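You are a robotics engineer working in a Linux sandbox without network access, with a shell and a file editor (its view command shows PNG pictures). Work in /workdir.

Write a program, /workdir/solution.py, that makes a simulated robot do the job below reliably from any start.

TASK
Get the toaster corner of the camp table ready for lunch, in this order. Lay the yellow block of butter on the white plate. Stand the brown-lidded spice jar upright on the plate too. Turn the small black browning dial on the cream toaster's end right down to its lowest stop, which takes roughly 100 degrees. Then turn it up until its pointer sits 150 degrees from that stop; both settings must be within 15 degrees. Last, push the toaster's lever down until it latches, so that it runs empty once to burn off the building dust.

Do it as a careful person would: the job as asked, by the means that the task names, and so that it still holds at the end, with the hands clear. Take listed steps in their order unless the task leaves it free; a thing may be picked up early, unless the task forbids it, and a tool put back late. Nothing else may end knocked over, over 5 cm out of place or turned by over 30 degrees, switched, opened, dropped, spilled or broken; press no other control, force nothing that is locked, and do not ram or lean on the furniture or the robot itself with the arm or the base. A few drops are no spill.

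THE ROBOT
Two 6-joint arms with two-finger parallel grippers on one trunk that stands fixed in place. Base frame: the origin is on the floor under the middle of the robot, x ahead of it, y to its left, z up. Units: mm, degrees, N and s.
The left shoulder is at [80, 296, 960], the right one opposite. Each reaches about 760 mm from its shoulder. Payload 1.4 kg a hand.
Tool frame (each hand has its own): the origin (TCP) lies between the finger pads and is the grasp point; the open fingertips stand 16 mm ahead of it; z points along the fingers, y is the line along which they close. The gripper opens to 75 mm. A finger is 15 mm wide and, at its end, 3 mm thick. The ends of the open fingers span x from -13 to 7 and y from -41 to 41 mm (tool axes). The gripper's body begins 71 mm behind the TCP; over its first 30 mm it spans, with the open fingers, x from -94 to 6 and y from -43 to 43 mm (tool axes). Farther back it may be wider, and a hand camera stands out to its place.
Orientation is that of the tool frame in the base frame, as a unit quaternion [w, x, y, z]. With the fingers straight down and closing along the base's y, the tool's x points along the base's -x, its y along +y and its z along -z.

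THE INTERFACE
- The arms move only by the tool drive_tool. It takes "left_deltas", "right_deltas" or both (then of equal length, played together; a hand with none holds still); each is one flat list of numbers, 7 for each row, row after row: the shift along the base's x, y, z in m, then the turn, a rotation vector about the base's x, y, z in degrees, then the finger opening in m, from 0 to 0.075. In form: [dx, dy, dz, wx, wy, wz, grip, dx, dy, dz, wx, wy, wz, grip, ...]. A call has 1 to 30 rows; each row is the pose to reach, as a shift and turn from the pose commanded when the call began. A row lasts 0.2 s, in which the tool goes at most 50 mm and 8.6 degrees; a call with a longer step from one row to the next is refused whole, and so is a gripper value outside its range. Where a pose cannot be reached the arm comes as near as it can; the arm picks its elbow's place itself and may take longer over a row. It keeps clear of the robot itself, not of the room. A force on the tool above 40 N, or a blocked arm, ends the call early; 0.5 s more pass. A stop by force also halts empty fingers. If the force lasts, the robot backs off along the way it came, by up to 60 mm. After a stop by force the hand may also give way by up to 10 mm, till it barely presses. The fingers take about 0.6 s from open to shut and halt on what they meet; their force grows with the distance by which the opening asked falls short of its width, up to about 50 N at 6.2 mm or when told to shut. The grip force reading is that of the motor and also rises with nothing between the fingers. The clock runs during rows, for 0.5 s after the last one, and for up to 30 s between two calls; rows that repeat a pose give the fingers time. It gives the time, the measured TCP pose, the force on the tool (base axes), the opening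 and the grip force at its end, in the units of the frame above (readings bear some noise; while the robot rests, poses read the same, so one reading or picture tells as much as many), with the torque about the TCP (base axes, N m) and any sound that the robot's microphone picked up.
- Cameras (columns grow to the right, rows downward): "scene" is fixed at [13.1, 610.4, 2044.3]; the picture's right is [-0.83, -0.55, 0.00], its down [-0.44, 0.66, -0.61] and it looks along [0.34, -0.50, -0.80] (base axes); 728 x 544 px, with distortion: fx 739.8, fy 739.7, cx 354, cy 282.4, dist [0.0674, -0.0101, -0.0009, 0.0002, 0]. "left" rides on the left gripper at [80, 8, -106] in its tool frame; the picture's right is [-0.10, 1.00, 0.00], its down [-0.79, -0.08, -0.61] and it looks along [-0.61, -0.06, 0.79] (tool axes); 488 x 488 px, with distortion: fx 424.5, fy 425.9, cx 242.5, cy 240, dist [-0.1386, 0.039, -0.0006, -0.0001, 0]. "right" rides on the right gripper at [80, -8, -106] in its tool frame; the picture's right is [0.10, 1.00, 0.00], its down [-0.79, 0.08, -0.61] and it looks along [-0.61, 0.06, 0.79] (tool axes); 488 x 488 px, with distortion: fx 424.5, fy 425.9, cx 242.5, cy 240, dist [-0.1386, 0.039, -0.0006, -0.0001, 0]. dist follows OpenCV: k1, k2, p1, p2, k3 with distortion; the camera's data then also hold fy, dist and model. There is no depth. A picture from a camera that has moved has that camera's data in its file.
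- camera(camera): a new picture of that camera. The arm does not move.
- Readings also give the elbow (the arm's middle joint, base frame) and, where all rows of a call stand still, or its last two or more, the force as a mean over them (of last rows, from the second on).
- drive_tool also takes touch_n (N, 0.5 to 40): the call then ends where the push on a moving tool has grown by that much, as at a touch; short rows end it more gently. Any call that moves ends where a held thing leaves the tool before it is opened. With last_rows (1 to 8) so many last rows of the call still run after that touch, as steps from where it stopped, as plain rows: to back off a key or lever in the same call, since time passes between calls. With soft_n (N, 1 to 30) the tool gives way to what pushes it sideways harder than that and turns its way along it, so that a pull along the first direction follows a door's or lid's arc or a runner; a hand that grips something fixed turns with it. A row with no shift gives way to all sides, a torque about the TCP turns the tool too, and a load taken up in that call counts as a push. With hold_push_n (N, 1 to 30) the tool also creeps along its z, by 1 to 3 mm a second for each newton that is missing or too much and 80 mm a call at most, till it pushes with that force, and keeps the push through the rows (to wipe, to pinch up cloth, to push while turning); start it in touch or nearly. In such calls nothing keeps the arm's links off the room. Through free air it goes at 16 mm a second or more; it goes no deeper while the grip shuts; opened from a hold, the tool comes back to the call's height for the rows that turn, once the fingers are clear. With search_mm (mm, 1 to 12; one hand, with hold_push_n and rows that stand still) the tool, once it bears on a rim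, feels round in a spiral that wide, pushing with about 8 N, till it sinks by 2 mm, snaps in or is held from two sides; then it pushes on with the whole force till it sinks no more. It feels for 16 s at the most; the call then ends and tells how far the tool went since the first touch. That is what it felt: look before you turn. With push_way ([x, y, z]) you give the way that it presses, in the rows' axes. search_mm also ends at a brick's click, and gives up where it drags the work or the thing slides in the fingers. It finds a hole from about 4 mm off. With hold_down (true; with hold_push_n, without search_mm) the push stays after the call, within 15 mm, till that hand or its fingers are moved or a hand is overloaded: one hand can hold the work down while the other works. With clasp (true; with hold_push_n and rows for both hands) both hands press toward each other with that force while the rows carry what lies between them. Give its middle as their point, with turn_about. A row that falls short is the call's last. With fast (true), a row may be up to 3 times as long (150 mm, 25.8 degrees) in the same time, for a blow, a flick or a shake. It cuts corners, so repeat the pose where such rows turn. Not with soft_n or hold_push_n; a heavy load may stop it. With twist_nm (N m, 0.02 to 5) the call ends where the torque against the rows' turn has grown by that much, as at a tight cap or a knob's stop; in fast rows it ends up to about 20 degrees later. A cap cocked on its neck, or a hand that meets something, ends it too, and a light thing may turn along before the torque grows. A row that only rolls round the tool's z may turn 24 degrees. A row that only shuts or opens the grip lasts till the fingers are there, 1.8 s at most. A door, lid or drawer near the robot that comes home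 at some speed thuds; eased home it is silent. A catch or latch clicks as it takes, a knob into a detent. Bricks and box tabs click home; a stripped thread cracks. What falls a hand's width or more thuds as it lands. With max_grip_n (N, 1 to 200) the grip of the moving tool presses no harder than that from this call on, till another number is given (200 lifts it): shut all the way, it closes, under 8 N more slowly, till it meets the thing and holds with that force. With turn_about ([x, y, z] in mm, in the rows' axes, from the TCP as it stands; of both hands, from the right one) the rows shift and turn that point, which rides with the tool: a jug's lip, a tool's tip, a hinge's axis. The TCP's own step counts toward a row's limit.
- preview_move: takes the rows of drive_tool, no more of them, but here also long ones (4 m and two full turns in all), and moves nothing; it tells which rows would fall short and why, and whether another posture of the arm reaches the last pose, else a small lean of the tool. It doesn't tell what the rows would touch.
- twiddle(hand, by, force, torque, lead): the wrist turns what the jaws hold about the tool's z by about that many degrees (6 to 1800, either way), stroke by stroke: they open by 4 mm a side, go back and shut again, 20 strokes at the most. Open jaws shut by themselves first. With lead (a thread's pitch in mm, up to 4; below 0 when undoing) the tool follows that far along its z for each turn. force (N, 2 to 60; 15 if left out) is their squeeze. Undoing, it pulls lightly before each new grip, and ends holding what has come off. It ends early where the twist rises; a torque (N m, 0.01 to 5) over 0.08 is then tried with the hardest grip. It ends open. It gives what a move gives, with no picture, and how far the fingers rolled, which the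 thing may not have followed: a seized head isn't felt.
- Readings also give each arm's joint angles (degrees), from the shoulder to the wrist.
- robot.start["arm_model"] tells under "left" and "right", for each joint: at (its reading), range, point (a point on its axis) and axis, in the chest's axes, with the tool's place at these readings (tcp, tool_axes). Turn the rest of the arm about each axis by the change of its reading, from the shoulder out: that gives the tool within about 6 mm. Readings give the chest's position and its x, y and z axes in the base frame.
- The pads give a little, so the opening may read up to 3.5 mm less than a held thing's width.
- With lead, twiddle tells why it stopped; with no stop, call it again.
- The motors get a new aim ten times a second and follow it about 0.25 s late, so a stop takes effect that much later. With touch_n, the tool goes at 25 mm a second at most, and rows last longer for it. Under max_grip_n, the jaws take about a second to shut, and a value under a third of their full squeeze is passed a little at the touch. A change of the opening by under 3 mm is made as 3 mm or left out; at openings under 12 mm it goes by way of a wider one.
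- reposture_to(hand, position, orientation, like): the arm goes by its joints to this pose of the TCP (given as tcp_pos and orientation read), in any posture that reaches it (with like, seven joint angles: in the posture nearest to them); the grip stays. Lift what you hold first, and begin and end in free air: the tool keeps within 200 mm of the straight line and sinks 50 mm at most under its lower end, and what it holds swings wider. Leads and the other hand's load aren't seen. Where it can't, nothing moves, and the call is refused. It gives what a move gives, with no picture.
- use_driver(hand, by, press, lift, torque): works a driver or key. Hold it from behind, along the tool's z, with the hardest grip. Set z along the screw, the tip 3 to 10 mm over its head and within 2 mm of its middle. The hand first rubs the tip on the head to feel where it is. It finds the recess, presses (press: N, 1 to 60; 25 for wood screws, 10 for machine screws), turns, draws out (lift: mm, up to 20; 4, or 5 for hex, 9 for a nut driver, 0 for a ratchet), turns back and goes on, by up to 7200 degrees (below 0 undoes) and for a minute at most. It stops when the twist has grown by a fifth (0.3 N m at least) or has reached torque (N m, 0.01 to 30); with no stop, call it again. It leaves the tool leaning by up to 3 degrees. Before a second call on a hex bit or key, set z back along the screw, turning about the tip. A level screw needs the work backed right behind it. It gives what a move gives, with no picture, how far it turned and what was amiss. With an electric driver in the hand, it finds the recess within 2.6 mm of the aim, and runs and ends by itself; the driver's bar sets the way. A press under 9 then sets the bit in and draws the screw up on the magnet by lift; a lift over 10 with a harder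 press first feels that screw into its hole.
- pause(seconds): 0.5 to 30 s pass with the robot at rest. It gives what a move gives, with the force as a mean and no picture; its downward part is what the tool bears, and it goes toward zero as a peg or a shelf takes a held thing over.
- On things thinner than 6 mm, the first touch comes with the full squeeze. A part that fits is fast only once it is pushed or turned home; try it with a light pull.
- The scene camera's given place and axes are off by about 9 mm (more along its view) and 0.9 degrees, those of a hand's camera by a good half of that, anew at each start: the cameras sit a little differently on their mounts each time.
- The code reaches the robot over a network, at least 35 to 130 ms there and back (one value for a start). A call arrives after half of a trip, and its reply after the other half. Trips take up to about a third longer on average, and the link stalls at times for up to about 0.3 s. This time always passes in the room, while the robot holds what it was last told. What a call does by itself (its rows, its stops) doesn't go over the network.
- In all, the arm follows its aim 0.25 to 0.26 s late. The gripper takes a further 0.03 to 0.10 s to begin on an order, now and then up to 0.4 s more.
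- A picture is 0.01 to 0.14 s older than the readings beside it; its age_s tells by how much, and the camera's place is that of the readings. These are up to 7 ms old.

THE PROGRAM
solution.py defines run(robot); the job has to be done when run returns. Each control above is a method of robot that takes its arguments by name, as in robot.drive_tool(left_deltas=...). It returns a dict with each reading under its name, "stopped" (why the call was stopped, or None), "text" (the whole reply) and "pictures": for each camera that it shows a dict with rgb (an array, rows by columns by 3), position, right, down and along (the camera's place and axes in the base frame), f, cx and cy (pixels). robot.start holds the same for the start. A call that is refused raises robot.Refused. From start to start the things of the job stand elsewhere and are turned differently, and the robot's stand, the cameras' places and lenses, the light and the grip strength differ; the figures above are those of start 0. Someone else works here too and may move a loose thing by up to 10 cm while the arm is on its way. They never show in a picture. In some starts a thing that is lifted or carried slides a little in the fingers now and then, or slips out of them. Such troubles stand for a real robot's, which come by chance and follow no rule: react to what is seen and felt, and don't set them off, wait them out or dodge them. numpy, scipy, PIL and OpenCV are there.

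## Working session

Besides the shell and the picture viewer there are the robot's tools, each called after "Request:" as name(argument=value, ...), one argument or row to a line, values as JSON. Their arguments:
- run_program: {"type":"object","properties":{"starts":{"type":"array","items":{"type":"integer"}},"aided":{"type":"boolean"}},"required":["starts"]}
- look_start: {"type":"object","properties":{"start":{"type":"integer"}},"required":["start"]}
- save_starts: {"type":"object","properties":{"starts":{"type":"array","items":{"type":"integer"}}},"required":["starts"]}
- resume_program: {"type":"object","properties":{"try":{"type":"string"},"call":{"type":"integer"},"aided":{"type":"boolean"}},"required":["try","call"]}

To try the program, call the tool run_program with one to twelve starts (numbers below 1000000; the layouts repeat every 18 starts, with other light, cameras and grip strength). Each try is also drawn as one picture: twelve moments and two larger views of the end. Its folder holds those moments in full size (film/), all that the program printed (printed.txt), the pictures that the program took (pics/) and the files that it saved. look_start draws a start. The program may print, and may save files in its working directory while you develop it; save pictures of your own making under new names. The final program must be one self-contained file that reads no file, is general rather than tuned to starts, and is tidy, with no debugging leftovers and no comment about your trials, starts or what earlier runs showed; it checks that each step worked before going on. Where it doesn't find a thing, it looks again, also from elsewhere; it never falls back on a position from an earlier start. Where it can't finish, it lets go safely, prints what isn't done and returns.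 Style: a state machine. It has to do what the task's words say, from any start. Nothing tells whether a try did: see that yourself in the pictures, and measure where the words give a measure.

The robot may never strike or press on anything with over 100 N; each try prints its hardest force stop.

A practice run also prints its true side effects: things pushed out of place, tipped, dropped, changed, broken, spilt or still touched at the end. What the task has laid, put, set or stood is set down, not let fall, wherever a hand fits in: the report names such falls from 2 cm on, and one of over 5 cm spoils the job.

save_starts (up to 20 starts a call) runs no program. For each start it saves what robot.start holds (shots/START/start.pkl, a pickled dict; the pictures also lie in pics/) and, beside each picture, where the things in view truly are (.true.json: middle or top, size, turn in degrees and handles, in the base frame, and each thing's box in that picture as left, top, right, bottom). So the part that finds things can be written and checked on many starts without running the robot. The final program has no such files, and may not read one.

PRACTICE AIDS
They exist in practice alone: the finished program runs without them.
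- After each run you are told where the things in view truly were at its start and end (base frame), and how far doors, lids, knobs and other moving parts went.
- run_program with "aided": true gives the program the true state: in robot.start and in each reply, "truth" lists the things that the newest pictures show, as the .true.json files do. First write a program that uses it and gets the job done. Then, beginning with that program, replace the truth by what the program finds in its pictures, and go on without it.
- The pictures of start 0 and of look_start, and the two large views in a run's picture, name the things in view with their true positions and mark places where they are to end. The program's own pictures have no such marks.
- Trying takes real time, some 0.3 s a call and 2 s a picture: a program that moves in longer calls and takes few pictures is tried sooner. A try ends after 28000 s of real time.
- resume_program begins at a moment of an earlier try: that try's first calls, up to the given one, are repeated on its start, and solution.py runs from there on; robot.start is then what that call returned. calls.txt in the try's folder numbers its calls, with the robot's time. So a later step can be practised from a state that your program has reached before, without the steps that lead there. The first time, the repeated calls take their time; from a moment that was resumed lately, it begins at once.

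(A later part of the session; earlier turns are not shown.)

```bash
cd /workdir; cat src/30_arm.py; cat src/40_plan.py
```

```text
# ---------------------------------------------------------------------------- the arms

SIDES = {"right": 1.0, "left": -1.0}
JOINT_RANGES = np.array([[-148, 173], [-88, 118], [2, 175], [-88, 88], [2, 178], [-110, 110]])
UPPER_ARM, FOREARM, FOREARM_BEND, WRIST_LINK = 264.0, 252.2, 13.76, 74.0
WRIST_TO_TCP = Pose((44, 0, 166.3))
JOINT_PLAY = np.array([0.17, 0.7, 0.5, 0.42, 0.27, 0.25])   # how far friction lets a joint trail its aim
ELBOW_JERK = 0.8        # the elbow sticks, then slips by about this much
PARKED = np.array([0, -40, 128, 76, 90, 0.0])
LOOKOUT = np.array([0, -40, 104, 84, 90, 0.0])
WIDE, FULL_SQUEEZE = 75.0, 200
EMPTY_GAP = 20.0        # fingers closer than this hold neither the butter nor the jar
ROOM_GOOD, ROOM_ENOUGH = 11.0, 25.0

# The right hand with its camera as spheres in the tool frame: x, y, z, radius. The left one is its mirror image.
HAND = np.vstack([np.c_[lattice((-80, -44, -8), span(30, 30), [-80]), np.full(9, 15)],
                  np.c_[lattice([-44], [0], (-110, -140, -170, -195)), np.full(4, 31)],
                  [(85, -8, -115, 16), (55, -6, -117, 9), (25, -4, -117, 9)]])
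# A finger's surface as (x, distance from the pad's face, z), from the tip back.
FINGER_SKIN = np.array([(7, 1.5, 16), (-4, 1.5, 16), (6, 0, -6), (6, 8, -6), (-22, 0, -6),
                        (6, 0, -30), (6, 16, -30), (-22, 12, -30), (-42, 0, -28), (-70, 0, -43), (-96, 0, -48),
                        *lattice((6, -20, -45, -70, -95), [23], (-50, -66))])
# Toward its tip a finger is placed more exactly than the rest of the arm, so its clearance counts for more.
FINGER_WEIGHTS = np.interp(FINGER_SKIN[:, 2], (-50, -6), (1.2, 2.5))
SHORTFALL = 8.0         # a stretched arm may end this far short of a pose
CONTACT_LAG = 16.0      # a hand that falls behind its aim by this much more has met something


def shoulder_of(side):
    return np.array([60, -300 * side, 960])


def links(side, joints):
    """The frames of the elbow, the forearm's end, the wrist centre and the TCP."""
    q1, q2, q3, q4, q5, q6 = np.moveaxis(joints, -1, 0)
    shoulder = Pose(shoulder_of(side), about(Z, side * q1)) * Pose(20 * X, about(Y, q2 - 90))
    elbow = shoulder * Pose(UPPER_ARM * X, about(Y, q3 - FOREARM_BEND))
    forearm = elbow * Pose(FOREARM * X, about(Y, q4 + FOREARM_BEND))
    wrist = forearm * Pose(WRIST_LINK * X)
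    hand = wrist * Pose(R=pointing(side * (90 - q5), 0) @ about(Z, side * q6))
    return elbow, forearm, wrist, hand * WRIST_TO_TCP


def forward(side, joints):
    return links(side, joints)[-1]


def solve(side, tcp):
    """The joint angles for TCP poses, and how much reach is to spare (below zero: out of reach)."""
    wrist = (tcp * WRIST_TO_TCP.inverse()).p - shoulder_of(side)
    heading = bearing(wrist)
    R = about(Z, -heading) @ tcp.R
    pitch = np.arctan2(-R[..., 2, 2], R[..., 0, 2])
    swing = np.degrees(np.arcsin(np.clip(R[..., 1, 2], -1, 1)))
    roll = bearing((about(Y, -90.0) @ about(Z, -swing) @ about(Y, -np.degrees(pitch)) @ R)[..., 0])
    out = np.hypot(wrist[..., 0], wrist[..., 1]) - 20 - WRIST_LINK * np.cos(pitch)
    down = -wrist[..., 2] - WRIST_LINK * np.sin(pitch)
    stretch = np.hypot(out, down)
    bend = np.arccos(np.clip((stretch ** 2 - UPPER_ARM ** 2 - FOREARM ** 2) / (2 * UPPER_ARM * FOREARM), -1, 1))
    lift = np.arctan2(down, out) - np.arctan2(FOREARM * np.sin(bend), UPPER_ARM + FOREARM * np.cos(bend))
    lift, bend, pitch = np.degrees([lift, bend, pitch])
    joints = np.stack([side * heading, lift + 90, bend + FOREARM_BEND, pitch - lift - bend - FOREARM_BEND,
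                       90 - side * swing, side * roll], -1)
    to_stops = np.minimum(joints - JOINT_RANGES[:, 0], JOINT_RANGES[:, 1] - joints).min(-1)
    return joints, np.minimum(UPPER_ARM + FOREARM - stretch, 3 * to_stops)


def joint_line(*stops):
    legs = [np.linspace(a, b, int(np.ceil(abs(b - a).sum() / 4.5)) + 1)[1:] for a, b in zip(stops, stops[1:])]
    return np.vstack([*legs, stops[-1]])


def spheres(side, joints):
    """The arm and hand without the fingers, as centres and radii."""
    elbow, forearm, wrist, tcp = links(side, joints)
    centres = [elbow(lattice(np.linspace(0, FOREARM, 7), [0], [0])), forearm([40 * X]),
               wrist([0 * Z, 35 * Z, 70 * Z]), tcp(HAND[:, :3] * [1, side, 1])]
    return np.concatenate(centres, -2), np.r_[np.full(7, 42), np.full(4, 34), HAND[:, 3]]


def distance_to(world, points):
    """From each point to the nearest solid of the things in the world, a dict of their poses."""
    nearest = np.full(points.shape[:-1], np.inf)
    for thing, pose in world.items():
        local = (points - pose.p) @ pose.R
        for solid in thing.solids:
            nearest = np.minimum(nearest, solid.distance(local))
    return nearest


class Trouble(Exception):
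    """A step went wrong; the state machine decides how to go on."""


class Arm:
    """One arm. Its methods take true poses; error is what the cameras found the readings to be off by."""

    def __init__(self, robot, name):
        self.robot, self.name, self.side = robot, name, SIDES[name]
        self.error = np.zeros(6)
        self.opening = WIDE
        self.slack = np.zeros(6)        # where each joint's aim stands within its play
        self._take(robot.start)
        self.aim = self.joints
        self.given_mount = self.read.inverse() * camera_of(robot.start["pictures"][name])
        self.mount = None               # the camera's pose in the tool frame, once found
        self.white = None               # the table's colour in this camera's first, wide view

    def _take(self, reply):
        self.reply = reply
        w, x, y, z = reply[f"{self.name}_orientation"]
        self.read = Pose(reply[f"{self.name}_tcp_pos"], Rotation.from_quat([x, y, z, w]).as_matrix())

    @property
    def joints(self):
        return solve(self.side, self.read)[0]

    @property
    def strain(self):
        """How far the joints' aims lie beyond them, apart from their play: the mark of a load."""
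        return self.aim - self.joints - self.slack

    @property
    def lag(self):
        """The same strain, as the shift and turn of the hand."""
        return self.read.step_to(forward(self.side, self.aim - self.slack))

    @property
    def pose(self):
        return self.read.nudged(self.error)

    @property
    def gap(self):
        return self.reply[f"{self.name}_opening"]

    @property
    def squeeze(self):
        return self.reply[f"{self.name}_finger_force"]

    @property
    def is_empty(self):
        return self.gap < EMPTY_GAP or self.squeeze < 0.5

    def solve(self, poses):
        return solve(self.side, poses.nudged(-self.error))

    def room(self, joints, world, opening=WIDE, tips=True):
        """The clearance of the arm from the world at these joint angles, with or without the fingertips."""
        centres, radii = spheres(self.side, joints)
        first = 0 if tips else 2
        fingers = forward(self.side, joints).nudged(self.error)(np.vstack(finger_pair(FINGER_SKIN[first:], opening)))
        return np.minimum((distance_to(world, centres + self.error[:3]) - radii).min(-1),
                          (np.tile(FINGER_WEIGHTS[first:], 2) * distance_to(world, fingers)).min(-1))

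    def rate(self, poses, world, opening=WIDE, tips=True, doubt=0.0):
        """For a stack of poses, the lesser of the reach to spare and the clearance beyond doubt."""
        joints, rating = self.solve(poses)
        within = rating > 0
        if within.any():
            rating[within] = np.minimum(rating[within], self.room(joints[within], world, opening, tips) - doubt)
        return np.minimum(rating, ROOM_ENOUGH)

    def follow(self, path, more_strain=0.0, **options):
        """Drives the joints along a path, leading each by its play, its strain and any more that is foreseen."""
        path = np.atleast_2d(path)
        slacks, slack = [], self.slack
        for step in np.diff(path, axis=0, prepend=[self.joints]):
            slack = np.clip(slack + 6 * step, -JOINT_PLAY, JOINT_PLAY)
            slacks.append(slack)
        aims = path + slacks + self.strain + more_strain
        for first in range(0, len(path), 30):
            rows = forward(self.side, self.aim).step_to(forward(self.side, aims[first:first + 30]))
            rows = np.c_[rows[:, :3] / 1000, rows[:, 3:], np.full(len(rows), self.opening / 1000)]
            self._take(self.robot.drive_tool(**{f"{self.name}_deltas": rows.ravel().tolist()}, **options))
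            if self.reply["stopped"]:
                self.aim, self.slack = self.joints, np.zeros(6)
                raise Trouble(f"the {self.name} arm was stopped: {self.reply['stopped']}")
            self.aim, self.slack = aims[first + len(rows) - 1], slacks[first + len(rows) - 1]

    def glide(self, *poses, pace=15.0, **options):
        """Moves the hand along straight legs."""
        joints, spare = self.solve(line(self.pose, *poses, pace=pace))
        if spare[-1] < -SHORTFALL:
            raise Trouble(f"the {self.name} arm cannot reach there")
        self.follow(joints, **options)

    def settle(self, pose, within=3.0, most_lag=CONTACT_LAG, **options):
        """Goes to a pose and corrects until the readings agree with it, sparing the elbow small steps."""
        free = self.lag
        for _ in range(4):
            off = self.pose.step_to(pose)
            if norm(off[:3]) < within and norm(off[3:]) < 3:
                return
            if norm(off) > 10 or abs(self.solve(pose)[0] - self.joints)[2] > ELBOW_JERK:
                self.glide(pose, **options)
            else:
                slopes = self.read.step_to(forward(self.side, self.joints + 0.01 * np.diag([1, 1, 0, 1, 1, 1]))) / 0.01
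                self.follow(self.joints + np.linalg.lstsq(slopes.T, off, rcond=0.01)[0])
            if norm((self.lag - free)[:3]) > most_lag:
                raise Trouble(f"the {self.name} hand has met something")

    def back_off(self, distance, rise=10.0):
        """Stops pressing and draws the hand back along its fingers and up, if it can."""
        joints, spare = self.solve(line(self.pose, self.pose.backed(distance).shifted(rise * Z), pace=10.0))
        path = np.vstack([[self.joints] * 2, joints if spare.min() > 0 else self.joints])
        self.follow(path, more_strain=-np.outer(np.minimum(np.arange(1, len(path) + 1) / 3, 1), self.strain))

    def set_fingers(self, opening, squeeze=None):
        self.opening = opening
        self.follow([self.joints] * (8 if squeeze else 2), max_grip_n=squeeze or FULL_SQUEEZE)

    def grasp(self, thing):
        """Closes the fingers on a thing, a little farther each time, until they hold it."""
        for closing in thing.closings:
            self.set_fingers(closing, thing.squeeze)
            if self.squeeze > 0.6 * thing.squeeze:
                break
            self.set_fingers(WIDE)
        if abs(self.gap - thing.width) > 7:
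            raise Trouble(f"the {thing.name} is not gripped: the fingers are {self.gap:.0f} mm apart")

    def view(self):
        """A new picture from the hand's camera, with the fingers left out."""
        picture = self.robot.camera(camera=self.name)["pictures"][self.name]
        self.read = camera_of(picture) * self.given_mount.inverse()
        if self.mount is None and self.gap > 60:
            self.mount = self._find_mount(View(picture, self.pose * self.given_mount, self.white))
        view = View(picture, self.pose * (self.mount or self.given_mount), self.white)
        self.white = view.white
        view.hide(self.pose(part) for points in (FINGERTIP, FINGER_ROOT) for part in finger_pair(points, self.gap))
        return view

    def _find_mount(self, view):
        tips = Model(finger_pair(FINGERTIP, self.gap), "dark", 0.25, 1.5)
        places = self.pose.p + lattice(span(15, 1), span(15, 1), span(15, 3)) @ view.camera.R.T
        hand = view.fit(tips, view.search(tips, places, [self.pose.R]) or self.pose, (4, 4, 4, 0.4, 0.4, 0.4))
        view.hide(hand(part) for part in finger_pair(FINGER_ROOT, self.gap))
        return hand.inverse() * view.camera if view.match(tips, hand)[1] > 0.85 else None

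    def imprint(self, colour):
        """The edges across the strip of a new picture that shows what lies between the fingers."""
        view = self.view()
        column = int(view.project(self.pose.p)[0])
        image = cv2.GaussianBlur(view.colours[colour], (0, 0), 3)
        return np.diff(image[:int(0.8 * len(image)), column - 35:column + 35], axis=0)

    def correct(self, seen, true):
        """Takes in that the hand's camera saw a thing at one pose which truly has another."""
        self.error = self.read.step_to(true * seen.inverse() * self.pose)

    def bodies(self):
        """Convex bodies that cover the arm and its fingers."""
        centres, radii = spheres(self.side, self.joints)
        ball = drum(2, [(-1, 0.5), (0, 1.15), (1, 0.5)], count=8)
        return ([centre + self.error[:3] + (radius + 10) * ball for centre, radius in zip(centres, radii)]
                + [self.pose(np.vstack(finger_pair(FINGER_SKIN, self.gap + 10)))])

    def way(self, start, goal, world):
        """A path of joint angles that keeps about as clear of the world as its ends do, or None."""
        ends = np.array([start, goal])
        start_room, goal_room = self.room(ends, world, self.opening)
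        wanted = min(start_room - 2, max(goal_room - 2, 0), ROOM_ENOUGH)
        best, best_room = None, min(wanted, ROOM_GOOD) - 1
        for via in sorted([goal, *self.waypoints(ends)], key=lambda via: abs(ends - via).sum().round(3)):
            path = joint_line(start, via, goal)
            room = self.room(path, world, self.opening).min()
            if room >= wanted:
                return path
            if room > best_room:
                best, best_room = path, room
        return best

    def waypoints(self, ends):
        """Postures that are drawn in, raised or swung to the robot's middle from the ends and middle of a way."""
        out, up = lattice((0, -50, -110, -180), (0, 50, 110)).T
        inner = ends[:, 0].max()
        for joints in (*ends, ends.mean(0), PARKED):
            for heading in {joints[0], inner, inner + 12}:
                tcp = forward(self.side, np.r_[heading, joints[1:]])
                vias, spare = solve(self.side, tcp.shifted(np.c_[out, 0 * out, up] @ about(Z, self.side * heading).T))
                yield from vias[spare > 10]

    def travel(self, goal, world):
        """Takes the empty hand to these joint angles, clear of the world."""
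        path = self.way(self.joints, goal, world)
        if path is None:
            raise Trouble(f"the {self.name} arm finds no clear way")
        self.aim = self.joints + self.slack + np.clip(self.strain, -1, 1)   # a free hand bears no load
        self.follow(path)

# ---------------------------------------------------------------------------- planning

HOVER = 75.0            # how far back from a grip the hand stops to look
CARRY_HEIGHT = 42.0     # of a thing's foot above the table, to cross the plate's rim
TIP_GAP = 1.5           # between the fingertips and the case, at the dial
DIAL_OPENING = 38.0
LEVER_SPOT = np.array([-14.5, 30.0, 162.0])     # where the lever is pressed
BUTTER_OFFSET = 28.0    # from the middle of the plate, to leave room for the jar


def without(world, thing):
    return {other: pose for other, pose in world.items() if other is not thing}


@dataclass
class Transfer:
    """Which arm takes a thing where, with what grip (the hand's pose in the thing's frame)."""
    arm: Arm
    thing: Thing
    grip: Pose
    goal: Pose
    rating: float               # the least room on the way, or reach to spare
    sequel: "Transfer" = None   # the second leg of a relay


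def rating_of(plan):
    return plan.rating if plan else 0.0


def squared(thing, grips):
    """The grips once the closing fingers have turned a long thing square to themselves."""
    skew = 0.0 if thing is JAR else wrap(bearing(grips.R[..., 1]) - 90, 180)
    return Pose(grips.p, about(Z, -skew) @ grips.R)


def raised(thing, poses, height):
    """The poses with the thing's lowest point at this height above the table."""
    return poses.shifted((TABLE_Z + height - poses(thing.skin)[..., 2:].min(-2)) * Z)


def resting(plate, thing, pose):
    """The pose tilted about the thing's seen part, and raised or lowered, until it rests on the table or the plate."""
    pivot = pose([thing.model.middle])[0]
    poses = Pose(pivot, turn(lattice(span(24, 2), span(24, 2), [0]))) * pose.shifted(-pivot)
    points = poses(thing.skin)
    ground = TABLE_Z + np.interp(norm(points[..., :2] - plate.p[:2], axis=-1), *PLATE_PROFILE)
    lifts = (ground - points[..., 2]).max(-1)
    lowest = (points[..., 2].mean(-1) + lifts).argmin()
    return poses[lowest].shifted(lifts[lowest] * Z)


def edge_risk(world, poses):
    """How much too near the table's front edge these places are for a thing that may topple."""
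    return np.maximum(TABLE_EDGE + 150 - (world[TABLE].inverse() * poses).p[..., 0], 0)


def carry_way(arm, world, thing, grip, start, goal):
    """The best way for a held thing: its rating, a part that skims the table, and a raised part up to the goal."""
    rest = without(world, thing)

    def rate(way):
        room = distance_to(without(rest, TABLE), way(thing.skin)).min(-1)
        return np.minimum(arm.rate(way * grip, rest, thing.width), 1.5 * room)

    across = np.cross(Z, goal.p - start.p) / max(norm(goal.p - start.p), 1.0)
    best = -np.inf, None, None
    for aside in (0, 45, -45, 90, -90, 140, -140):
        way = line(start, start, start.nudged(start.step_to(goal) / 2).shifted(aside * across), goal, pace=25.0)
        low = raised(thing, way, thing.skim)
        room = np.minimum.accumulate(rate(low))
        count = (room > np.clip(room[0] - 2, 0, ROOM_GOOD + 4)).sum()
        gate = max(count - 1, 0)
        floor = 0.0 if count else start(thing.skin)[:, 2].min() - TABLE_Z
        for height in (thing.skim, CARRY_HEIGHT, 70.0, 130.0):
            high = raised(thing, way[gate:], max(height, floor))
            rating = min(rate(high).min(), room[gate] if count else np.inf)
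            rating -= 0.02 * abs(aside) + max(0.02 * height, 0.2 * (height - CARRY_HEIGHT))
            if thing is JAR and height > thing.skim:
                rating -= 0.06 * edge_risk(world, high[0])
            if rating > best[0]:
                best = rating, low[:count], high
            if rating > ROOM_GOOD:
                break
        if best[0] > ROOM_ENOUGH - 4:
            break
    return best


def rate_holds(arm, world, poses, grips):
    """For each pose of a thing and each grip, the room that the arm has on its way in."""
    hands = poses[..., None] * grips
    rating = arm.rate(hands, world)
    for back in np.linspace(0, HOVER, 4)[1:]:
        usable = rating > 0
        rating[usable] = np.minimum(rating[usable], arm.rate(hands[usable].backed(back), world, doubt=back / 15))
    return rating


def rate_transfer(plan, world):
    """The least room that a transfer and its sequel leave, from the way in to the way out."""
    arm, thing, start = plan.arm, plan.thing, world[plan.thing]
    hold = squared(thing, plan.grip)
    rating = min(rate_holds(arm, world, start, plan.grip[None])[0],
                 rate_holds(arm, without(world, thing), plan.goal, hold[None])[0],
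                 carry_way(arm, world, thing, hold, start * plan.grip * hold.inverse(), plan.goal)[0] + 4)
    return min(rating, rate_transfer(plan.sequel, {**world, thing: plan.goal})) if plan.sequel else rating


def plan_transfer(arms, world, thing, all_grips, goals, merits, plan_sequel=None):
    """The transfer to one of the goals that leaves the most room, or None; merits rank the goals."""
    if not len(merits):
        return None
    start, options = world[thing], []
    merits = merits - 0.03 * norm(start.step_to(goals)[:, 3:], axis=1)
    for arm in arms:
        pick = rate_holds(arm, world, start, all_grips)
        grips, pick = all_grips[pick > 0], pick[pick > 0]
        if len(pick):
            holds = squared(thing, grips)
            place = rate_holds(arm, without(world, thing), goals, holds)
            rating = np.minimum(pick, place)
            strays = norm(grips.p - thing.grips.p.min(0) * Z, axis=1) + 0.4 * norm(grips.step_to(holds), axis=1)
            bonus = 0.1 * (pick + place) - 0.5 * strays - 3 * grips.R[:, 2, 2] + merits[:, None]
            for k, g in enumerate(np.where(rating > 0, rating + bonus, -np.inf).argmax(1)):
                if rating[k, g] > 0:
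                    options.append((Transfer(arm, thing, grips[g], goals[k], rating[k, g]), bonus[k, g]))
    best, best_score = None, -np.inf
    for plan, bonus in sorted(options, key=lambda option: -option[0].rating - option[1])[:30]:
        needed = max(best_score - bonus, 0)
        if plan.rating > needed:
            plan.rating = rate_transfer(plan, world)
        if plan.rating > needed and plan_sequel:
            plan.sequel = plan_sequel({**world, thing: plan.goal})
            plan.rating = min(plan.rating, rating_of(plan.sequel))
        if plan.rating > needed:
            best, best_score = plan, plan.rating + bonus
            if plan.sequel and plan.rating > ROOM_GOOD + 2:
                break
    return best


def table_goals(world, thing, posture=Pose()):
    """Free poses for a thing on the table, and their merits."""
    x, y, yaw = lattice((-225, -180, -135, -90), range(-190, 111, 50), range(0, 360, 20)).T
    spots = world[TABLE] * Pose(np.c_[x, y, 0 * x], about(Z, yaw)) * posture
    outlines = spots(thing.skin) * [1, 1, 0] + (TABLE_Z + 24) * Z
    spots = spots[distance_to(without(world, thing), outlines).min(-1) > 20]
    ways = norm(spots.p - world[thing].p, axis=1) + 2 * norm(spots.p - world[PLATE].p, axis=1)
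    return spots, -0.015 * ways - (0.0 if thing is BUTTER else 0.06) * edge_risk(world, spots)


def proper_goals(world, thing):
    """Poses where a thing belongs, and their merits: in the plate's well, or for the fallen jar upright."""
    well = world[PLATE].p + WELL_HEIGHT * Z
    if thing is FALLEN_JAR:
        return table_goals(world, thing, LYING.inverse())
    if thing is JAR:
        return Pose(roomiest_spot(world)[0], about(Z, np.arange(0, 360, 15))), np.zeros(24)
    yaw, side = lattice(range(0, 360, 10), (-1, 1)).T
    turns = about(Z, yaw)
    away = side[:, None] * turns[..., 1]
    to_jar = world[JAR].p - well
    return Pose(well + BUTTER_OFFSET * away, turns), -4 * away @ to_jar / max(norm(to_jar), 1.0)


def plan_route(arms, world, thing, goals, merits):
    """A transfer to one of the goals, or to a spot on the table from where it goes on with more room, or None."""
    rest, grips = without(world, thing), thing.grips
    direct = plan_transfer(arms, world, thing, grips, goals, merits)
    if rating_of(direct) > ROOM_GOOD:
        return direct
    spots, nearness = table_goals(world, thing)
    places = np.array([rate_holds(arm, rest, goals, squared(thing, grips)) for arm in arms])
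    onward = np.max([np.minimum(rate_holds(arm, rest, spots, grips), place.max(0)).max(1)
                     for arm, place in zip(arms, places)], axis=0)
    needed = rating_of(direct) + 3
    good, within = onward > needed, places.max((0, 2)) > needed
    for first_grips in filter(None, (grips, thing.spare_grips)):
        relay = plan_transfer(arms, world, thing, first_grips, spots[good], (0.7 * onward + nearness)[good],
                              lambda world: plan_transfer(arms, world, thing, grips, goals[within], merits[within]))
        if max(rating_of(relay), rating_of(direct)) > 3:
            break
    return relay if rating_of(relay) > needed or not direct else direct


def plan_next(arms, world, thing):
    """The next transfer that gets a thing toward where it belongs, or None. It may take the jar out of the way."""
    goals = proper_goals(world, thing)
    plan = plan_route(arms, world, thing, *goals)
    if thing is not BUTTER or rating_of(plan) > ROOM_GOOD:
        return plan
    needed = rating_of(plan) + 3
    unhindered = plan_route(arms, without(world, JAR), thing, *goals)
    if rating_of(unhindered) < needed:
        return plan
    spots, nearness = table_goals(world, JAR)
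    ratings = {place: rate_transfer(unhindered, {**world, JAR: Pose(place)}) for place in set(map(tuple, spots.p))}
    rating = np.array([ratings[tuple(place)] for place in spots.p])
    clearing = plan_transfer(arms, world, JAR, JAR.grips, spots[rating > needed], (rating + nearness)[rating > needed])
    return clearing if rating_of(clearing) > needed else plan


def plan_look(arms, world, point):
    """An arm and a pose of its hand from which its camera looks down on a point."""
    heading, pitch = lattice(span(60, 15), range(45, 80, 10)).T
    hands = Pose(point, pointing(heading, pitch)) * Pose((35, 0, -150))
    ratings = np.array([arm.rate(hands, world) for arm in arms])
    which, best = np.unravel_index((ratings + 0.2 * pitch - 0.03 * abs(heading - 20)).argmax(), ratings.shape)
    return arms[which], hands[best]


def roomiest_spot(world):
    """The place in the plate's well that is farthest from the rim and, more so, from the butter, and how far."""
    offsets = lattice(span(56, 4), span(56, 4), [0])
    spots = world[PLATE].p + WELL_HEIGHT * Z + offsets
    free = np.minimum(distance_to({BUTTER: world[BUTTER]}, spots + 15 * Z) - 9, WELL_RADIUS - norm(offsets, axis=1))
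    return spots[free.argmax()], free.max()


def dial_hold(toaster, tilt, swing):
    """The hand at the dial, tilted off its axis and swung about it, the fingertips just short of the case."""
    R = pointing(0, tilt)
    hold = Pose((-TIP_GAP, 0, -4) - R @ FINGERTIP[2], R)
    return toaster * DIAL * Pose(R=about(X, swing)) * hold


def plan_strokes(arms, world):
    """The arm, the tilt and the range of swings that turn the dial farthest in one stroke, or None."""
    toaster, swings = world[TOASTER], span(90, 2.5)
    best, best_score = None, 0.0
    for arm, tilt, room in product(arms, range(20, 48, 2), (2, 4, 6, 8, 11)):
        hands = dial_hold(toaster, tilt, swings)
        free = np.minimum(arm.rate(hands, world, DIAL_OPENING, tips=False), arm.solve(hands)[1] / 2) > room
        for run in np.split(swings[free], np.flatnonzero(np.diff(swings[free]) > 3) + 1):
            score = np.interp(np.ptp(run), (12, 24, 45), (0, 20, 27)) + room - 0.1 * tilt if len(run) > 5 else 0.0
            if score > best_score:
                best, best_score = (arm, tilt, run[0], run[-1]), score
    return best


def plan_push(arms, world):
    """The arm, its pose for a look at the toaster's end and that with its fingertips on the lever, or None."""
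    toaster = world[TOASTER]
    heading, pitch = lattice(span(40, 5), np.arange(5, 41, 2.5)).T
    R = pointing(heading, pitch)
    hands = toaster * Pose(LEVER_SPOT - R @ FINGERTIP[0], R)
    forearm = WRIST_TO_TCP.shifted(WRIST_LINK * Z)
    looks = hands.shifted(8 * Z) * forearm.inverse() * Pose(R=about(Y, 20.0)) * forearm
    ways = hands[:, None].shifted(np.outer(np.linspace(-LEVER_TRAVEL, 8, 5), Z))
    ratings = np.array([np.minimum(arm.rate(ways, without(world, LEVER), 0.0, tips=False).min(1),
                                   arm.rate(looks, world, doubt=5.0)) for arm in arms])
    which, best = np.unravel_index((ratings - 0.1 * abs(heading) + 0.2 * pitch).argmax(), ratings.shape)
    return (arms[which], looks[best], hands[best]) if ratings[which, best] > 0 else None
```

```bash
cd /workdir; cat src/50_job.py
```

```text
# ---------------------------------------------------------------------------- the job

GRAZING_ANGLE = 33.0    # a scene camera that stands lower than this over the table has a grazing view
DIAL_TO_STOP, DIAL_SETTING = 100.0, 150.0
DIAL_SQUEEZE = 10.0
LEVER_DOUBLING = 60.0   # the lever pushes back twice as hard this far down as at the top
FELT_LAG = (52.0, 8.0)  # the most that the hand is left to trail its aim at rest, in mm and degrees
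MOST_TROUBLES = 7       # in a row, before the job is given up
MOST_STATES = 200


class Step(Enum):
    BUTTER = "butter laid on the plate"
    JAR = "spice jar stood on the plate"
    DIAL_DOWN = "dial turned down to its stop"
    DIAL_UP = "dial turned up by 150 degrees"
    LEVER = "lever latched"


class State(Enum):
    PARK = auto()
    ORIENT = auto()
    SURVEY = auto()
    INSPECT = auto()
    CHOOSE = auto()
    PICK = auto()
    CARRY = auto()
    REPLAN = auto()
    SET_DOWN = auto()
    REACH_DIAL = auto()
    DIAL_DOWN = auto()
    DIAL_UP = auto()
    REACH_LEVER = auto()
    PRESS_LEVER = auto()
    CHECK_LEVER = auto()
    RECOVER = auto()
    GIVE_UP = auto()
    END = auto()


class Job:
    """The state machine. Each state is a method that does one step, checks it and names the next state."""

    def __init__(self, robot):
        self.robot = robot
        self.arms = [Arm(robot, name) for name in SIDES]
        self.arm = self.arms[0]     # the arm at work
        self.world = {}             # the pose of each thing found
        self.places = WORK_AREA     # where things are sought
        self.scene_excess = 0.0     # how much too high the scene camera's given place is
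        self.todo = list(Step)
        self.troubles = 0
        self.after_parking = State.ORIENT
        self.transfer = None
        self.holding = False
        self.first_hold = None      # the fingers' gap and the imprint of the thing as it was gripped
        self.slides = 0
        self.strokes = None         # the hand's tilt and its range of swings at the dial
        self.stalls = 0             # strokes in a row that the dial did not follow
        self.dial_start = None      # the pointer's angle as it was found
        self.dial_stop = None       # and at the lowest stop
        self.push = None            # the hand's pose on top of the lever
        self.pushes = 0

    def run(self):
        state = State.PARK
        for _ in range(MOST_STATES):
            try:
                state = getattr(self, state.name.lower())()
            except (Trouble, self.robot.Refused) as trouble:
                print(f"{state.name}: {trouble}")
                self.troubles += 1
                state = State.RECOVER if self.troubles < MOST_TROUBLES else State.GIVE_UP
            if state is State.END:
                return
        self.give_up()

    def done(self, step):
        if step in self.todo:
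            self.todo.remove(step)
            self.troubles = 0
            print("done:", step.value)

    # ------------------------------------------------------------------------ looking

    def scene(self):
        picture = self.robot.camera(camera="scene")["pictures"]["scene"]
        view = View(picture, camera_of(picture).shifted(-self.scene_excess * Z))
        ray = view.camera.p - WORK_AREA.mean(0)
        view.grazing = ray[2] < np.sin(np.radians(GRAZING_ANGLE)) * norm(ray)
        for arm in self.arms:
            view.hide(arm.bodies())
        return view

    def views(self, sought=()):
        """The scene camera's view and then, as more are asked for, the raised hands' views, tied to a known thing."""
        yield self.scene()
        for heading, arm in product((25, 40, 10), self.arms):
            arm.follow(joint_line(arm.joints, np.r_[heading, LOOKOUT[1:]]))
            view = arm.view()
            arm.follow(joint_line(arm.joints, PARKED))
            marks = [(model, self.world[thing]) for thing, model in ((PLATE, PLATE.model), (TOASTER, PANEL))
                     if thing in self.world and thing not in sought]
            if not marks or any(view.tie(*mark) for mark in marks):
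                yield view

    def grounded(self, view, thing, seen):
        """The pose of a thing that was seen, moved along the line of sight onto the table or the plate."""
        pose, middle = view.slid_to(TABLE_Z, thing.model, seen), [thing.model.middle]
        for _ in range(3 if thing.grips else 0):
            height = resting(self.world[PLATE], thing, pose)(middle)[0, 2] - thing.model.middle[2]
            pose = view.slid_to(height, thing.model, seen)
        return resting(self.world[PLATE], thing, pose) if thing.grips else pose

    def note(self, thing, pose):
        if thing in JARS:
            self.world = without(without(self.world, JAR), FALLEN_JAR)
        if thing is FALLEN_JAR and (pose * LYING).R[2, 2] > 0.7:
            thing, pose = JAR, pose * LYING
        self.world[thing] = pose
        if thing is TOASTER:
            self.world[LEVER] = pose

    def find(self, *things):
        """Looks for the things, in this order and from one place after another, until all are found."""
        missing = list(things)
        for view in self.views(missing):
            for thing in things:
                if thing is BUTTER and JAR in self.world:
                    view.hide([self.world[JAR](JAR.skin)])
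                if thing in missing and view.can_place(thing) and (PLATE not in missing or not thing.grips):
                    seen = view.find_among(self.places, thing)
                    if seen is not None:
                        self.note(thing, self.grounded(view, thing, seen))
                        missing.remove(thing)
            if not missing:
                return
        raise Trouble(f"the {missing[0].name} is nowhere in sight")

    def refind(self, view, thing, reach):
        """The pose of a thing within reach of where it was, or None."""
        if thing not in self.world or not view.can_place(thing):
            return None
        seen = view.find_near(thing.model, self.world[thing], reach)
        return seen and self.grounded(view, thing, seen)

    def sees_change(self):
        """Looks, with a thing in hand, whether any of the others has been moved."""
        view, held, changed = self.scene(), self.transfer.thing, False
        view.hide([(self.arm.pose * self.transfer.grip.inverse())(1.2 * held.skin)])
        for thing in (PLATE, JAR, BUTTER):
            pose = thing is not held and self.refind(view, thing, 110)
            if pose and norm(pose.p - self.world[thing].p) > 12:
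                self.world[thing], changed = pose, True
        return changed

    def sight(self, thing, model, reach, leeway, yaws=(0,), tolerance=18.0):
        """Corrects the working arm's pose by a look at a thing. One that is far from its place has been moved."""
        view, expected = self.arm.view(), self.world[thing]
        seen = view.find_near(model, expected, reach, leeway, yaws, depth=reach / 2)
        if seen is None:
            raise Trouble(f"the {thing.name} is not in sight where it was")
        off = norm(seen([model.middle]) - expected([model.middle]))
        if off > tolerance + 6 * self.troubles:
            raise Trouble(f"the {thing.name} is {off:.0f} mm from where it was")
        self.arm.correct(seen, expected)
        return view, seen

    def approach(self, arm, pose):
        """Puts an arm to work and brings its open hand to a pose."""
        self.arm, arm.opening = arm, WIDE
        arm.travel(arm.solve(pose)[0], self.world)

    # ------------------------------------------------------------------------ getting one's bearings

    def park(self):
        """Draws both hands back from the table, clear of the things and out of the scene camera's way."""
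        for arm in self.arms:
            if not self.world:
                arm.follow(joint_line(arm.joints, np.r_[arm.joints[0], PARKED[1:]], PARKED))
            elif abs(arm.joints - PARKED).max() > 6:
                arm.travel(PARKED, self.world)
        return self.after_parking

    def orient(self):
        """Finds the toaster, which marks the furniture too, and ties each arm to it by a look at its end."""
        view, leeway = self.scene(), (40, 40, 40, 0.7, 0.7, 5)
        seen = view.find_among(self.places, TOASTER, leeway) or view.find_among(self.places, PLATE, leeway)
        if seen is not None:
            self.scene_excess += seen.p[2] - TABLE_Z
        self.find(TOASTER, PLATE)
        toaster = self.world[TABLE] = self.world[FURNITURE] = self.world[TOASTER]
        self.places = WORK_AREA[toaster.inverse()(WORK_AREA)[:, 0] > TABLE_EDGE]
        for arm in self.arms:
            shoulder = shoulder_of(arm.side)
            heading = bearing(toaster.p - shoulder)
            arm.error[:2] = self.arm.error[:2]
            self.approach(arm, Pose(shoulder + about(Z, heading) @ (370, 0, 120), pointing(heading, 62)))
            self.sight(TOASTER, TOASTER_END, 70, (40, 40, 20, 3, 3, 3), tolerance=90.0)
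            arm.travel(PARKED, self.world)
        self.after_parking = State.SURVEY
        self.find(JAR)
        return State.SURVEY

    def survey(self):
        """Sees where everything is. From afar a fallen jar can pass for a standing one, so a moved one is inspected."""
        self.find(TOASTER, PLATE, BUTTER)
        if JAR in self.world and (self.troubles < 2 or Step.JAR not in self.todo):
            for view in islice(self.views(), 3):
                if pose := self.refind(view, JAR, 25):
                    self.note(JAR, pose)
                    return State.CHOOSE
        return State.INSPECT

    def inspect(self):
        """Seeks the jar from close above, where it seems to be and then all over, and sees how it stands or lies."""
        scene = self.scene()
        guesses = [(jar, scene.find_among(self.places, jar)) for jar in JARS if scene.can_place(jar)]
        lids = [pose([jar.model.middle])[0] for jar, pose in guesses if pose]
        lids = lids or [self.world[jar]([jar.model.middle])[0] for jar in JARS if jar in self.world]
        spots = self.world[TABLE](lattice((-190, -100), (-140, 0, 140, 260), [30]))
        for spot in [np.mean(lids, axis=0), *spots] if lids else spots:
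            self.approach(*plan_look(self.arms, self.world, spot))
            view = self.arm.view()
            self.park()
            for jar in JARS:
                seen = view.find_among(self.places, jar)
                if seen is not None and seen.p[2] > TABLE_Z - 18:   # lower still, it cannot be standing
                    self.note(jar, self.grounded(view, jar, seen))
                    if JAR in self.world:
                        self.note(JAR, self.refind(scene, JAR, 30) or self.world[JAR])
                    return State.CHOOSE
        raise Trouble("the jar is nowhere in sight")

    def choose(self):
        """Decides by where the things are what is to be done next."""
        for thing, step in (FALLEN_JAR, Step.JAR), (BUTTER, Step.BUTTER), (JAR, Step.JAR):
            if thing in self.world:
                if self.is_served(thing):
                    self.done(step)
                    continue
                self.todo = [other for other in Step if other in self.todo or other is step]
                self.transfer = plan_next(self.arms, self.world, thing)
                if self.transfer is None:
                    raise Trouble(f"neither arm can take the {thing.name} where it belongs")
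                return State.PICK
        return State.REACH_DIAL if Step.DIAL_UP in self.todo else State.REACH_LEVER

    def is_served(self, thing):
        """Whether it is in the plate's well; the butter has to leave room for the jar."""
        if thing is FALLEN_JAR or norm((self.world[thing].p - self.world[PLATE].p)[:2]) > WELL_RADIUS - 15:
            return False
        return thing is JAR or self.is_served(JAR) or roomiest_spot(self.world)[1] > JAR.width / 2

    # ------------------------------------------------------------------------ the butter and the jar

    def pick(self):
        """Closes in on the thing by sight, grips it and lifts it."""
        arm, thing, grip = self.transfer.arm, self.transfer.thing, self.transfer.grip
        hand = self.world[thing] * grip
        leeway = (20, 20, 12, 2, 2, 6) if thing is BUTTER else (20, 20, 12, 0.3, 0.3, 0.1)
        self.approach(arm, hand.backed(HOVER))
        self.sight(thing, thing.model, 45, leeway, (-8, 0, 8) if thing is BUTTER else (0,))
        arm.settle(hand.backed(HOVER - 10), within=5.0)
        arm.settle(hand.backed(30), within=3.5, pace=10.0)
        self.sight(thing, thing.model, 12, leeway, tolerance=12.0)
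        arm.settle(hand, pace=10.0)
        hold = squared(thing, grip)
        if thing is BUTTER and norm(grip.step_to(hold)) > 5:    # a grip askew would dent it, so it is only turned
            arm.set_fingers(thing.width + 1.5, thing.squeeze)
            return self.let_go(hand)
        arm.grasp(thing)
        self.holding, self.transfer.grip = True, hold.shifted((arm.pose.p - hand.p) * Z)
        self.first_hold = arm.gap, arm.imprint(thing.marking)
        arm.glide(arm.pose.shifted(thing.skim * Z), pace=2.0)
        self.check_hold()
        return State.REPLAN if self.sees_change() else State.CARRY

    def check_hold(self):
        if self.arm.is_empty:
            raise Trouble(f"the {self.transfer.thing.name} has slipped out of the fingers")

    def has_slid(self):
        """Whether the thing lies otherwise in the fingers than when it was gripped."""
        self.check_hold()
        arm, thing, (gap, imprint) = self.arm, self.transfer.thing, self.first_hold
        now = np.pad(arm.imprint(thing.marking), ((150, 150), (10, 10)))
        pixels = abs(cv2.matchTemplate(now, imprint, cv2.TM_CCORR).max(1).argmax() - 150)
        return gap - arm.gap > 2.5 or arm.squeeze < 0.3 * thing.squeeze or pixels > 25 + 8 * self.slides

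    def carry(self):
        """Carries the thing to just above its goal, keeping it low so that a slip does little harm."""
        arm, thing, grip, goal = self.arm, self.transfer.thing, self.transfer.grip, self.transfer.goal
        _, low, high = carry_way(arm, self.world, thing, grip, arm.pose * grip.inverse(), goal)
        if len(low.p) > 1:
            arm.glide(*low[1:] * grip)
            self.check_hold()
            if self.sees_change():
                return State.REPLAN
        arm.settle(high[0] * grip, within=4.0, pace=10.0, most_lag=np.inf)
        if self.has_slid():
            self.slides += 1
            return self.break_off("it has slid in the fingers")
        arm.glide(*high[1:] * grip, goal.shifted(min(thing.skim + 10, 20) * Z) * grip)
        self.check_hold()
        return State.REPLAN if self.sees_change() else State.SET_DOWN

    def replan(self):
        """Finds a new goal for the thing in hand: where it belongs, if it is its turn, or else on the table."""
        in_turn = self.transfer.thing is not JAR or self.is_served(BUTTER)
        return self.reroute(proper_goals, table_goals) if in_turn else self.reroute(table_goals)

    def reroute(self, *kinds_of_goals):
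        """Sends the thing in hand to the first kind of goal that it can be taken to with good room."""
        thing, grip = self.transfer.thing, self.transfer.grip
        world = {**self.world, thing: raised(thing, self.arm.pose * grip.inverse(), CARRY_HEIGHT)}
        plan = None
        for goals in kinds_of_goals:
            if rating_of(plan) < ROOM_GOOD:
                plan = plan_transfer([self.arm], world, thing, grip[None], *goals(world, thing)) or plan
        if plan is None:
            return self.break_off("there is no way on")
        self.transfer = plan
        return State.CARRY

    def break_off(self, reason):
        """Has the thing in hand set down where it is, to be taken anew."""
        thing = self.transfer.thing
        print(f"the {thing.name} is set down again: {reason}")
        self.transfer.goal = raised(thing, self.arm.pose * self.transfer.grip.inverse(), 0.0)
        return State.SET_DOWN

    def set_down(self):
        """Lowers the thing until it stands and lets it go."""
        arm, hand = self.arm, self.transfer.goal * self.transfer.grip
        self.lower(hand)
        if arm.pose.p[2] - hand.p[2] > 20 + 8 * self.troubles and not self.has_slid():
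            arm.back_off(10, rise=20.0)
            raise Trouble(f"the {self.transfer.thing.name} has come down on something")
        self.note(self.transfer.thing, self.transfer.goal)
        return self.let_go(hand)

    def let_go(self, hand):
        """Opens the fingers and leaves a grip the way the hand came in."""
        self.arm.set_fingers(WIDE)
        self.holding = False
        self.arm.glide(self.arm.pose.backed(30).shifted(4 * Z), hand.backed(HOVER), pace=10.0)
        return State.PARK

    def lower(self, over):
        """Lowers the hand through a pose until what it holds stops sinking."""
        heights = [self.arm.pose.p[2]]
        for _ in range(30):
            self.arm.glide(over.shifted((heights[-1] - 7.5 - over.p[2]) * Z), pace=4.0)
            self.check_hold()
            heights.append(self.arm.pose.p[2])
            if len(heights) > 2 and heights[-3] - heights[-1] < 4.5:
                return
        raise Trouble("the held thing meets no ground")

    # ------------------------------------------------------------------------ the dial

    def reach_dial(self):
        """Brings the open fingers before the dial."""
        plan = plan_strokes(self.arms, self.world)
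        if plan is None:
            raise Trouble("neither arm reaches the dial")
        arm, tilt, low, high = plan
        self.strokes, self.stalls = (tilt, low, high), 0
        hand = dial_hold(self.world[TOASTER], tilt, (low + high) / 2)
        self.approach(arm, hand.backed(HOVER))
        self.sight(TOASTER, PANEL, 35, (20, 20, 12, 2, 2, 2), tolerance=25.0)
        arm.opening = DIAL_OPENING
        arm.settle(hand.backed(25), pace=10.0)
        return State.DIAL_DOWN if Step.DIAL_DOWN in self.todo else State.DIAL_UP

    def dial_down(self):
        """Turns the dial down, stroke by stroke, until its pointer no longer follows the hand."""
        pointer = self.read_dial()
        if self.dial_start is None:
            self.dial_start = pointer
        for _ in range(16):
            left = DIAL_TO_STOP + wrap(pointer - self.dial_start)
            pointer = self.stroke(-max(left + 5, 14))
            if self.stalls >= (1 if left < 15 else 3):
                self.dial_stop, self.stalls = pointer, 0
                self.done(Step.DIAL_DOWN)
                return State.DIAL_UP
        raise Trouble("the dial does not come to its stop")

    def dial_up(self):
        """Turns the dial up until its pointer is at the setting."""
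        pointer = self.read_dial()
        for _ in range(18):
            wanted = wrap(self.dial_stop + DIAL_SETTING - pointer)
            if abs(wanted) < 5:
                self.arm.back_off(HOVER)
                self.done(Step.DIAL_UP)
                return State.PARK
            pointer = self.stroke(wanted + 2 * np.sign(wanted))
        raise Trouble("the dial does not come to its setting")

    def read_dial(self):
        view, seen = self.sight(TOASTER, PANEL, 12, (8, 8, 8, 1.5, 1, 1), tolerance=14.0)
        pointer = view.pointer(seen)
        if pointer is None:
            raise Trouble("the dial's pointer is not in sight")
        return pointer

    def stroke(self, wanted):
        """Grips the dial, harder after a stall, turns it by up to this much, lets go and reads the pointer."""
        arm, toaster = self.arm, self.world[TOASTER]
        tilt, low, high = self.strokes
        made = np.clip(wanted, low - high, high - low)
        start, end = (low + high - made) / 2, (low + high + made) / 2
        swing = bearing((toaster.R.T @ arm.pose.R)[1:, 1])
        arm.glide(*dial_hold(toaster, tilt, np.linspace(swing, start, 5)[1:]).shifted(-5 * toaster.R[:, 0]))
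        before = self.read_dial()
        arm.settle(dial_hold(toaster, tilt, start), within=1.7)
        arm.set_fingers(0.0, DIAL_SQUEEZE * min(1 + self.stalls, 3))
        if abs(arm.gap - DIAL_WIDTH) > 5:
            raise Trouble(f"the dial is not gripped: the fingers are {arm.gap:.0f} mm apart")
        arm.glide(*dial_hold(toaster, tilt, np.linspace(start, end, 7)[1:]))
        arm.set_fingers(DIAL_OPENING)
        after = self.read_dial()
        self.stalls = self.stalls + 1 if wrap(after - before) / made < 0.3 else 0
        return after

    # ------------------------------------------------------------------------ the lever

    def reach_lever(self):
        """Brings the shut fingertips over the lever's knob."""
        plan = plan_push(self.arms, self.world)
        if plan is None:
            raise Trouble("neither arm reaches the lever")
        arm, look, self.push = plan
        self.approach(arm, look)
        self.sight(TOASTER, TOASTER_END, 35, (20, 20, 12, 2, 2, 2), tolerance=25.0)
        arm.opening = 0.0
        arm.settle(self.push.shifted(12 * Z).backed(30), within=4.0, max_grip_n=FULL_SQUEEZE)
        arm.settle(self.push.shifted(10 * Z), within=2.5, pace=8.0)
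        return State.PRESS_LEVER

    def press_lever(self):
        """Feels how hard the lever pushes back, then takes it down in one stroke that allows for the joints' give."""
        arm, hand = self.arm, self.push
        self.after_parking = State.CHECK_LEVER
        free, depth = arm.strain, -10.0
        for _ in range(14):
            arm.glide(hand.shifted(-(depth + 12) * Z), pace=6.0)
            depth, load = hand.p[2] - arm.pose.p[2], arm.strain - free
            if depth > 30 or (norm(arm.lag.reshape(2, 3), axis=1) > FELT_LAG).any():
                break
        down, up = np.linspace(depth, LEVER_TRAVEL, 15)[1:], np.linspace(LEVER_TRAVEL, 38, 9)[1:]
        loads = (LEVER_DOUBLING + down) / (LEVER_DOUBLING + max(depth, 0)) * 1.2 ** self.pushes
        loads = np.r_[loads, loads[-1] * np.r_[np.linspace(1.05, 1.3, 6), 1.3, 1.3, np.linspace(1.1, 0, 8)]]
        depths = np.r_[down, np.full(8, LEVER_TRAVEL), up]
        self.pushes += 1
        arm.follow(arm.solve(hand.shifted(-np.outer(depths, Z)))[0], more_strain=np.outer(loads - 1, load))
        arm.glide(hand.shifted(8 * Z))
        arm.back_off(HOVER)
        arm.opening = WIDE
        return State.PARK

    def check_lever(self):
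        """Sees, with the hands clear, whether the lever has stayed down."""
        for view in self.views():
            up, down = (view.find_near(LEVER.model, self.world[LEVER].shifted(-depth * Z), 15, (8, 8, 4, 0.3, 0.3, 0.3))
                        for depth in (0, LEVER_TRAVEL))
            if down and not up:
                self.done(Step.LEVER)
                return State.END
            if up and not down:
                self.after_parking = State.SURVEY
                raise Trouble("the lever has come up again")
        raise Trouble("the lever is nowhere in sight")

    # ------------------------------------------------------------------------ when something goes wrong

    def recover(self):
        """Has what is still held set down; otherwise lets go, backs off and starts afresh."""
        self.holding = self.holding and not self.arm.is_empty
        if self.holding:
            return self.break_off("it has slid in the fingers") if self.has_slid() else self.reroute(table_goals)
        self.arm.set_fingers(WIDE)
        self.arm.back_off(HOVER)
        return State.PARK

    def give_up(self):
        """Sets down what is held, takes the hands clear and tells what is left."""
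        with suppress(Trouble, self.robot.Refused):
            if self.holding:
                self.lower(self.arm.pose)
        self.holding = False
        with suppress(Trouble, self.robot.Refused):
            self.recover()
            self.park()
        print("not done:", "; ".join(step.value for step in self.todo))
        return State.END


def run(robot):
    Job(robot).run()
```

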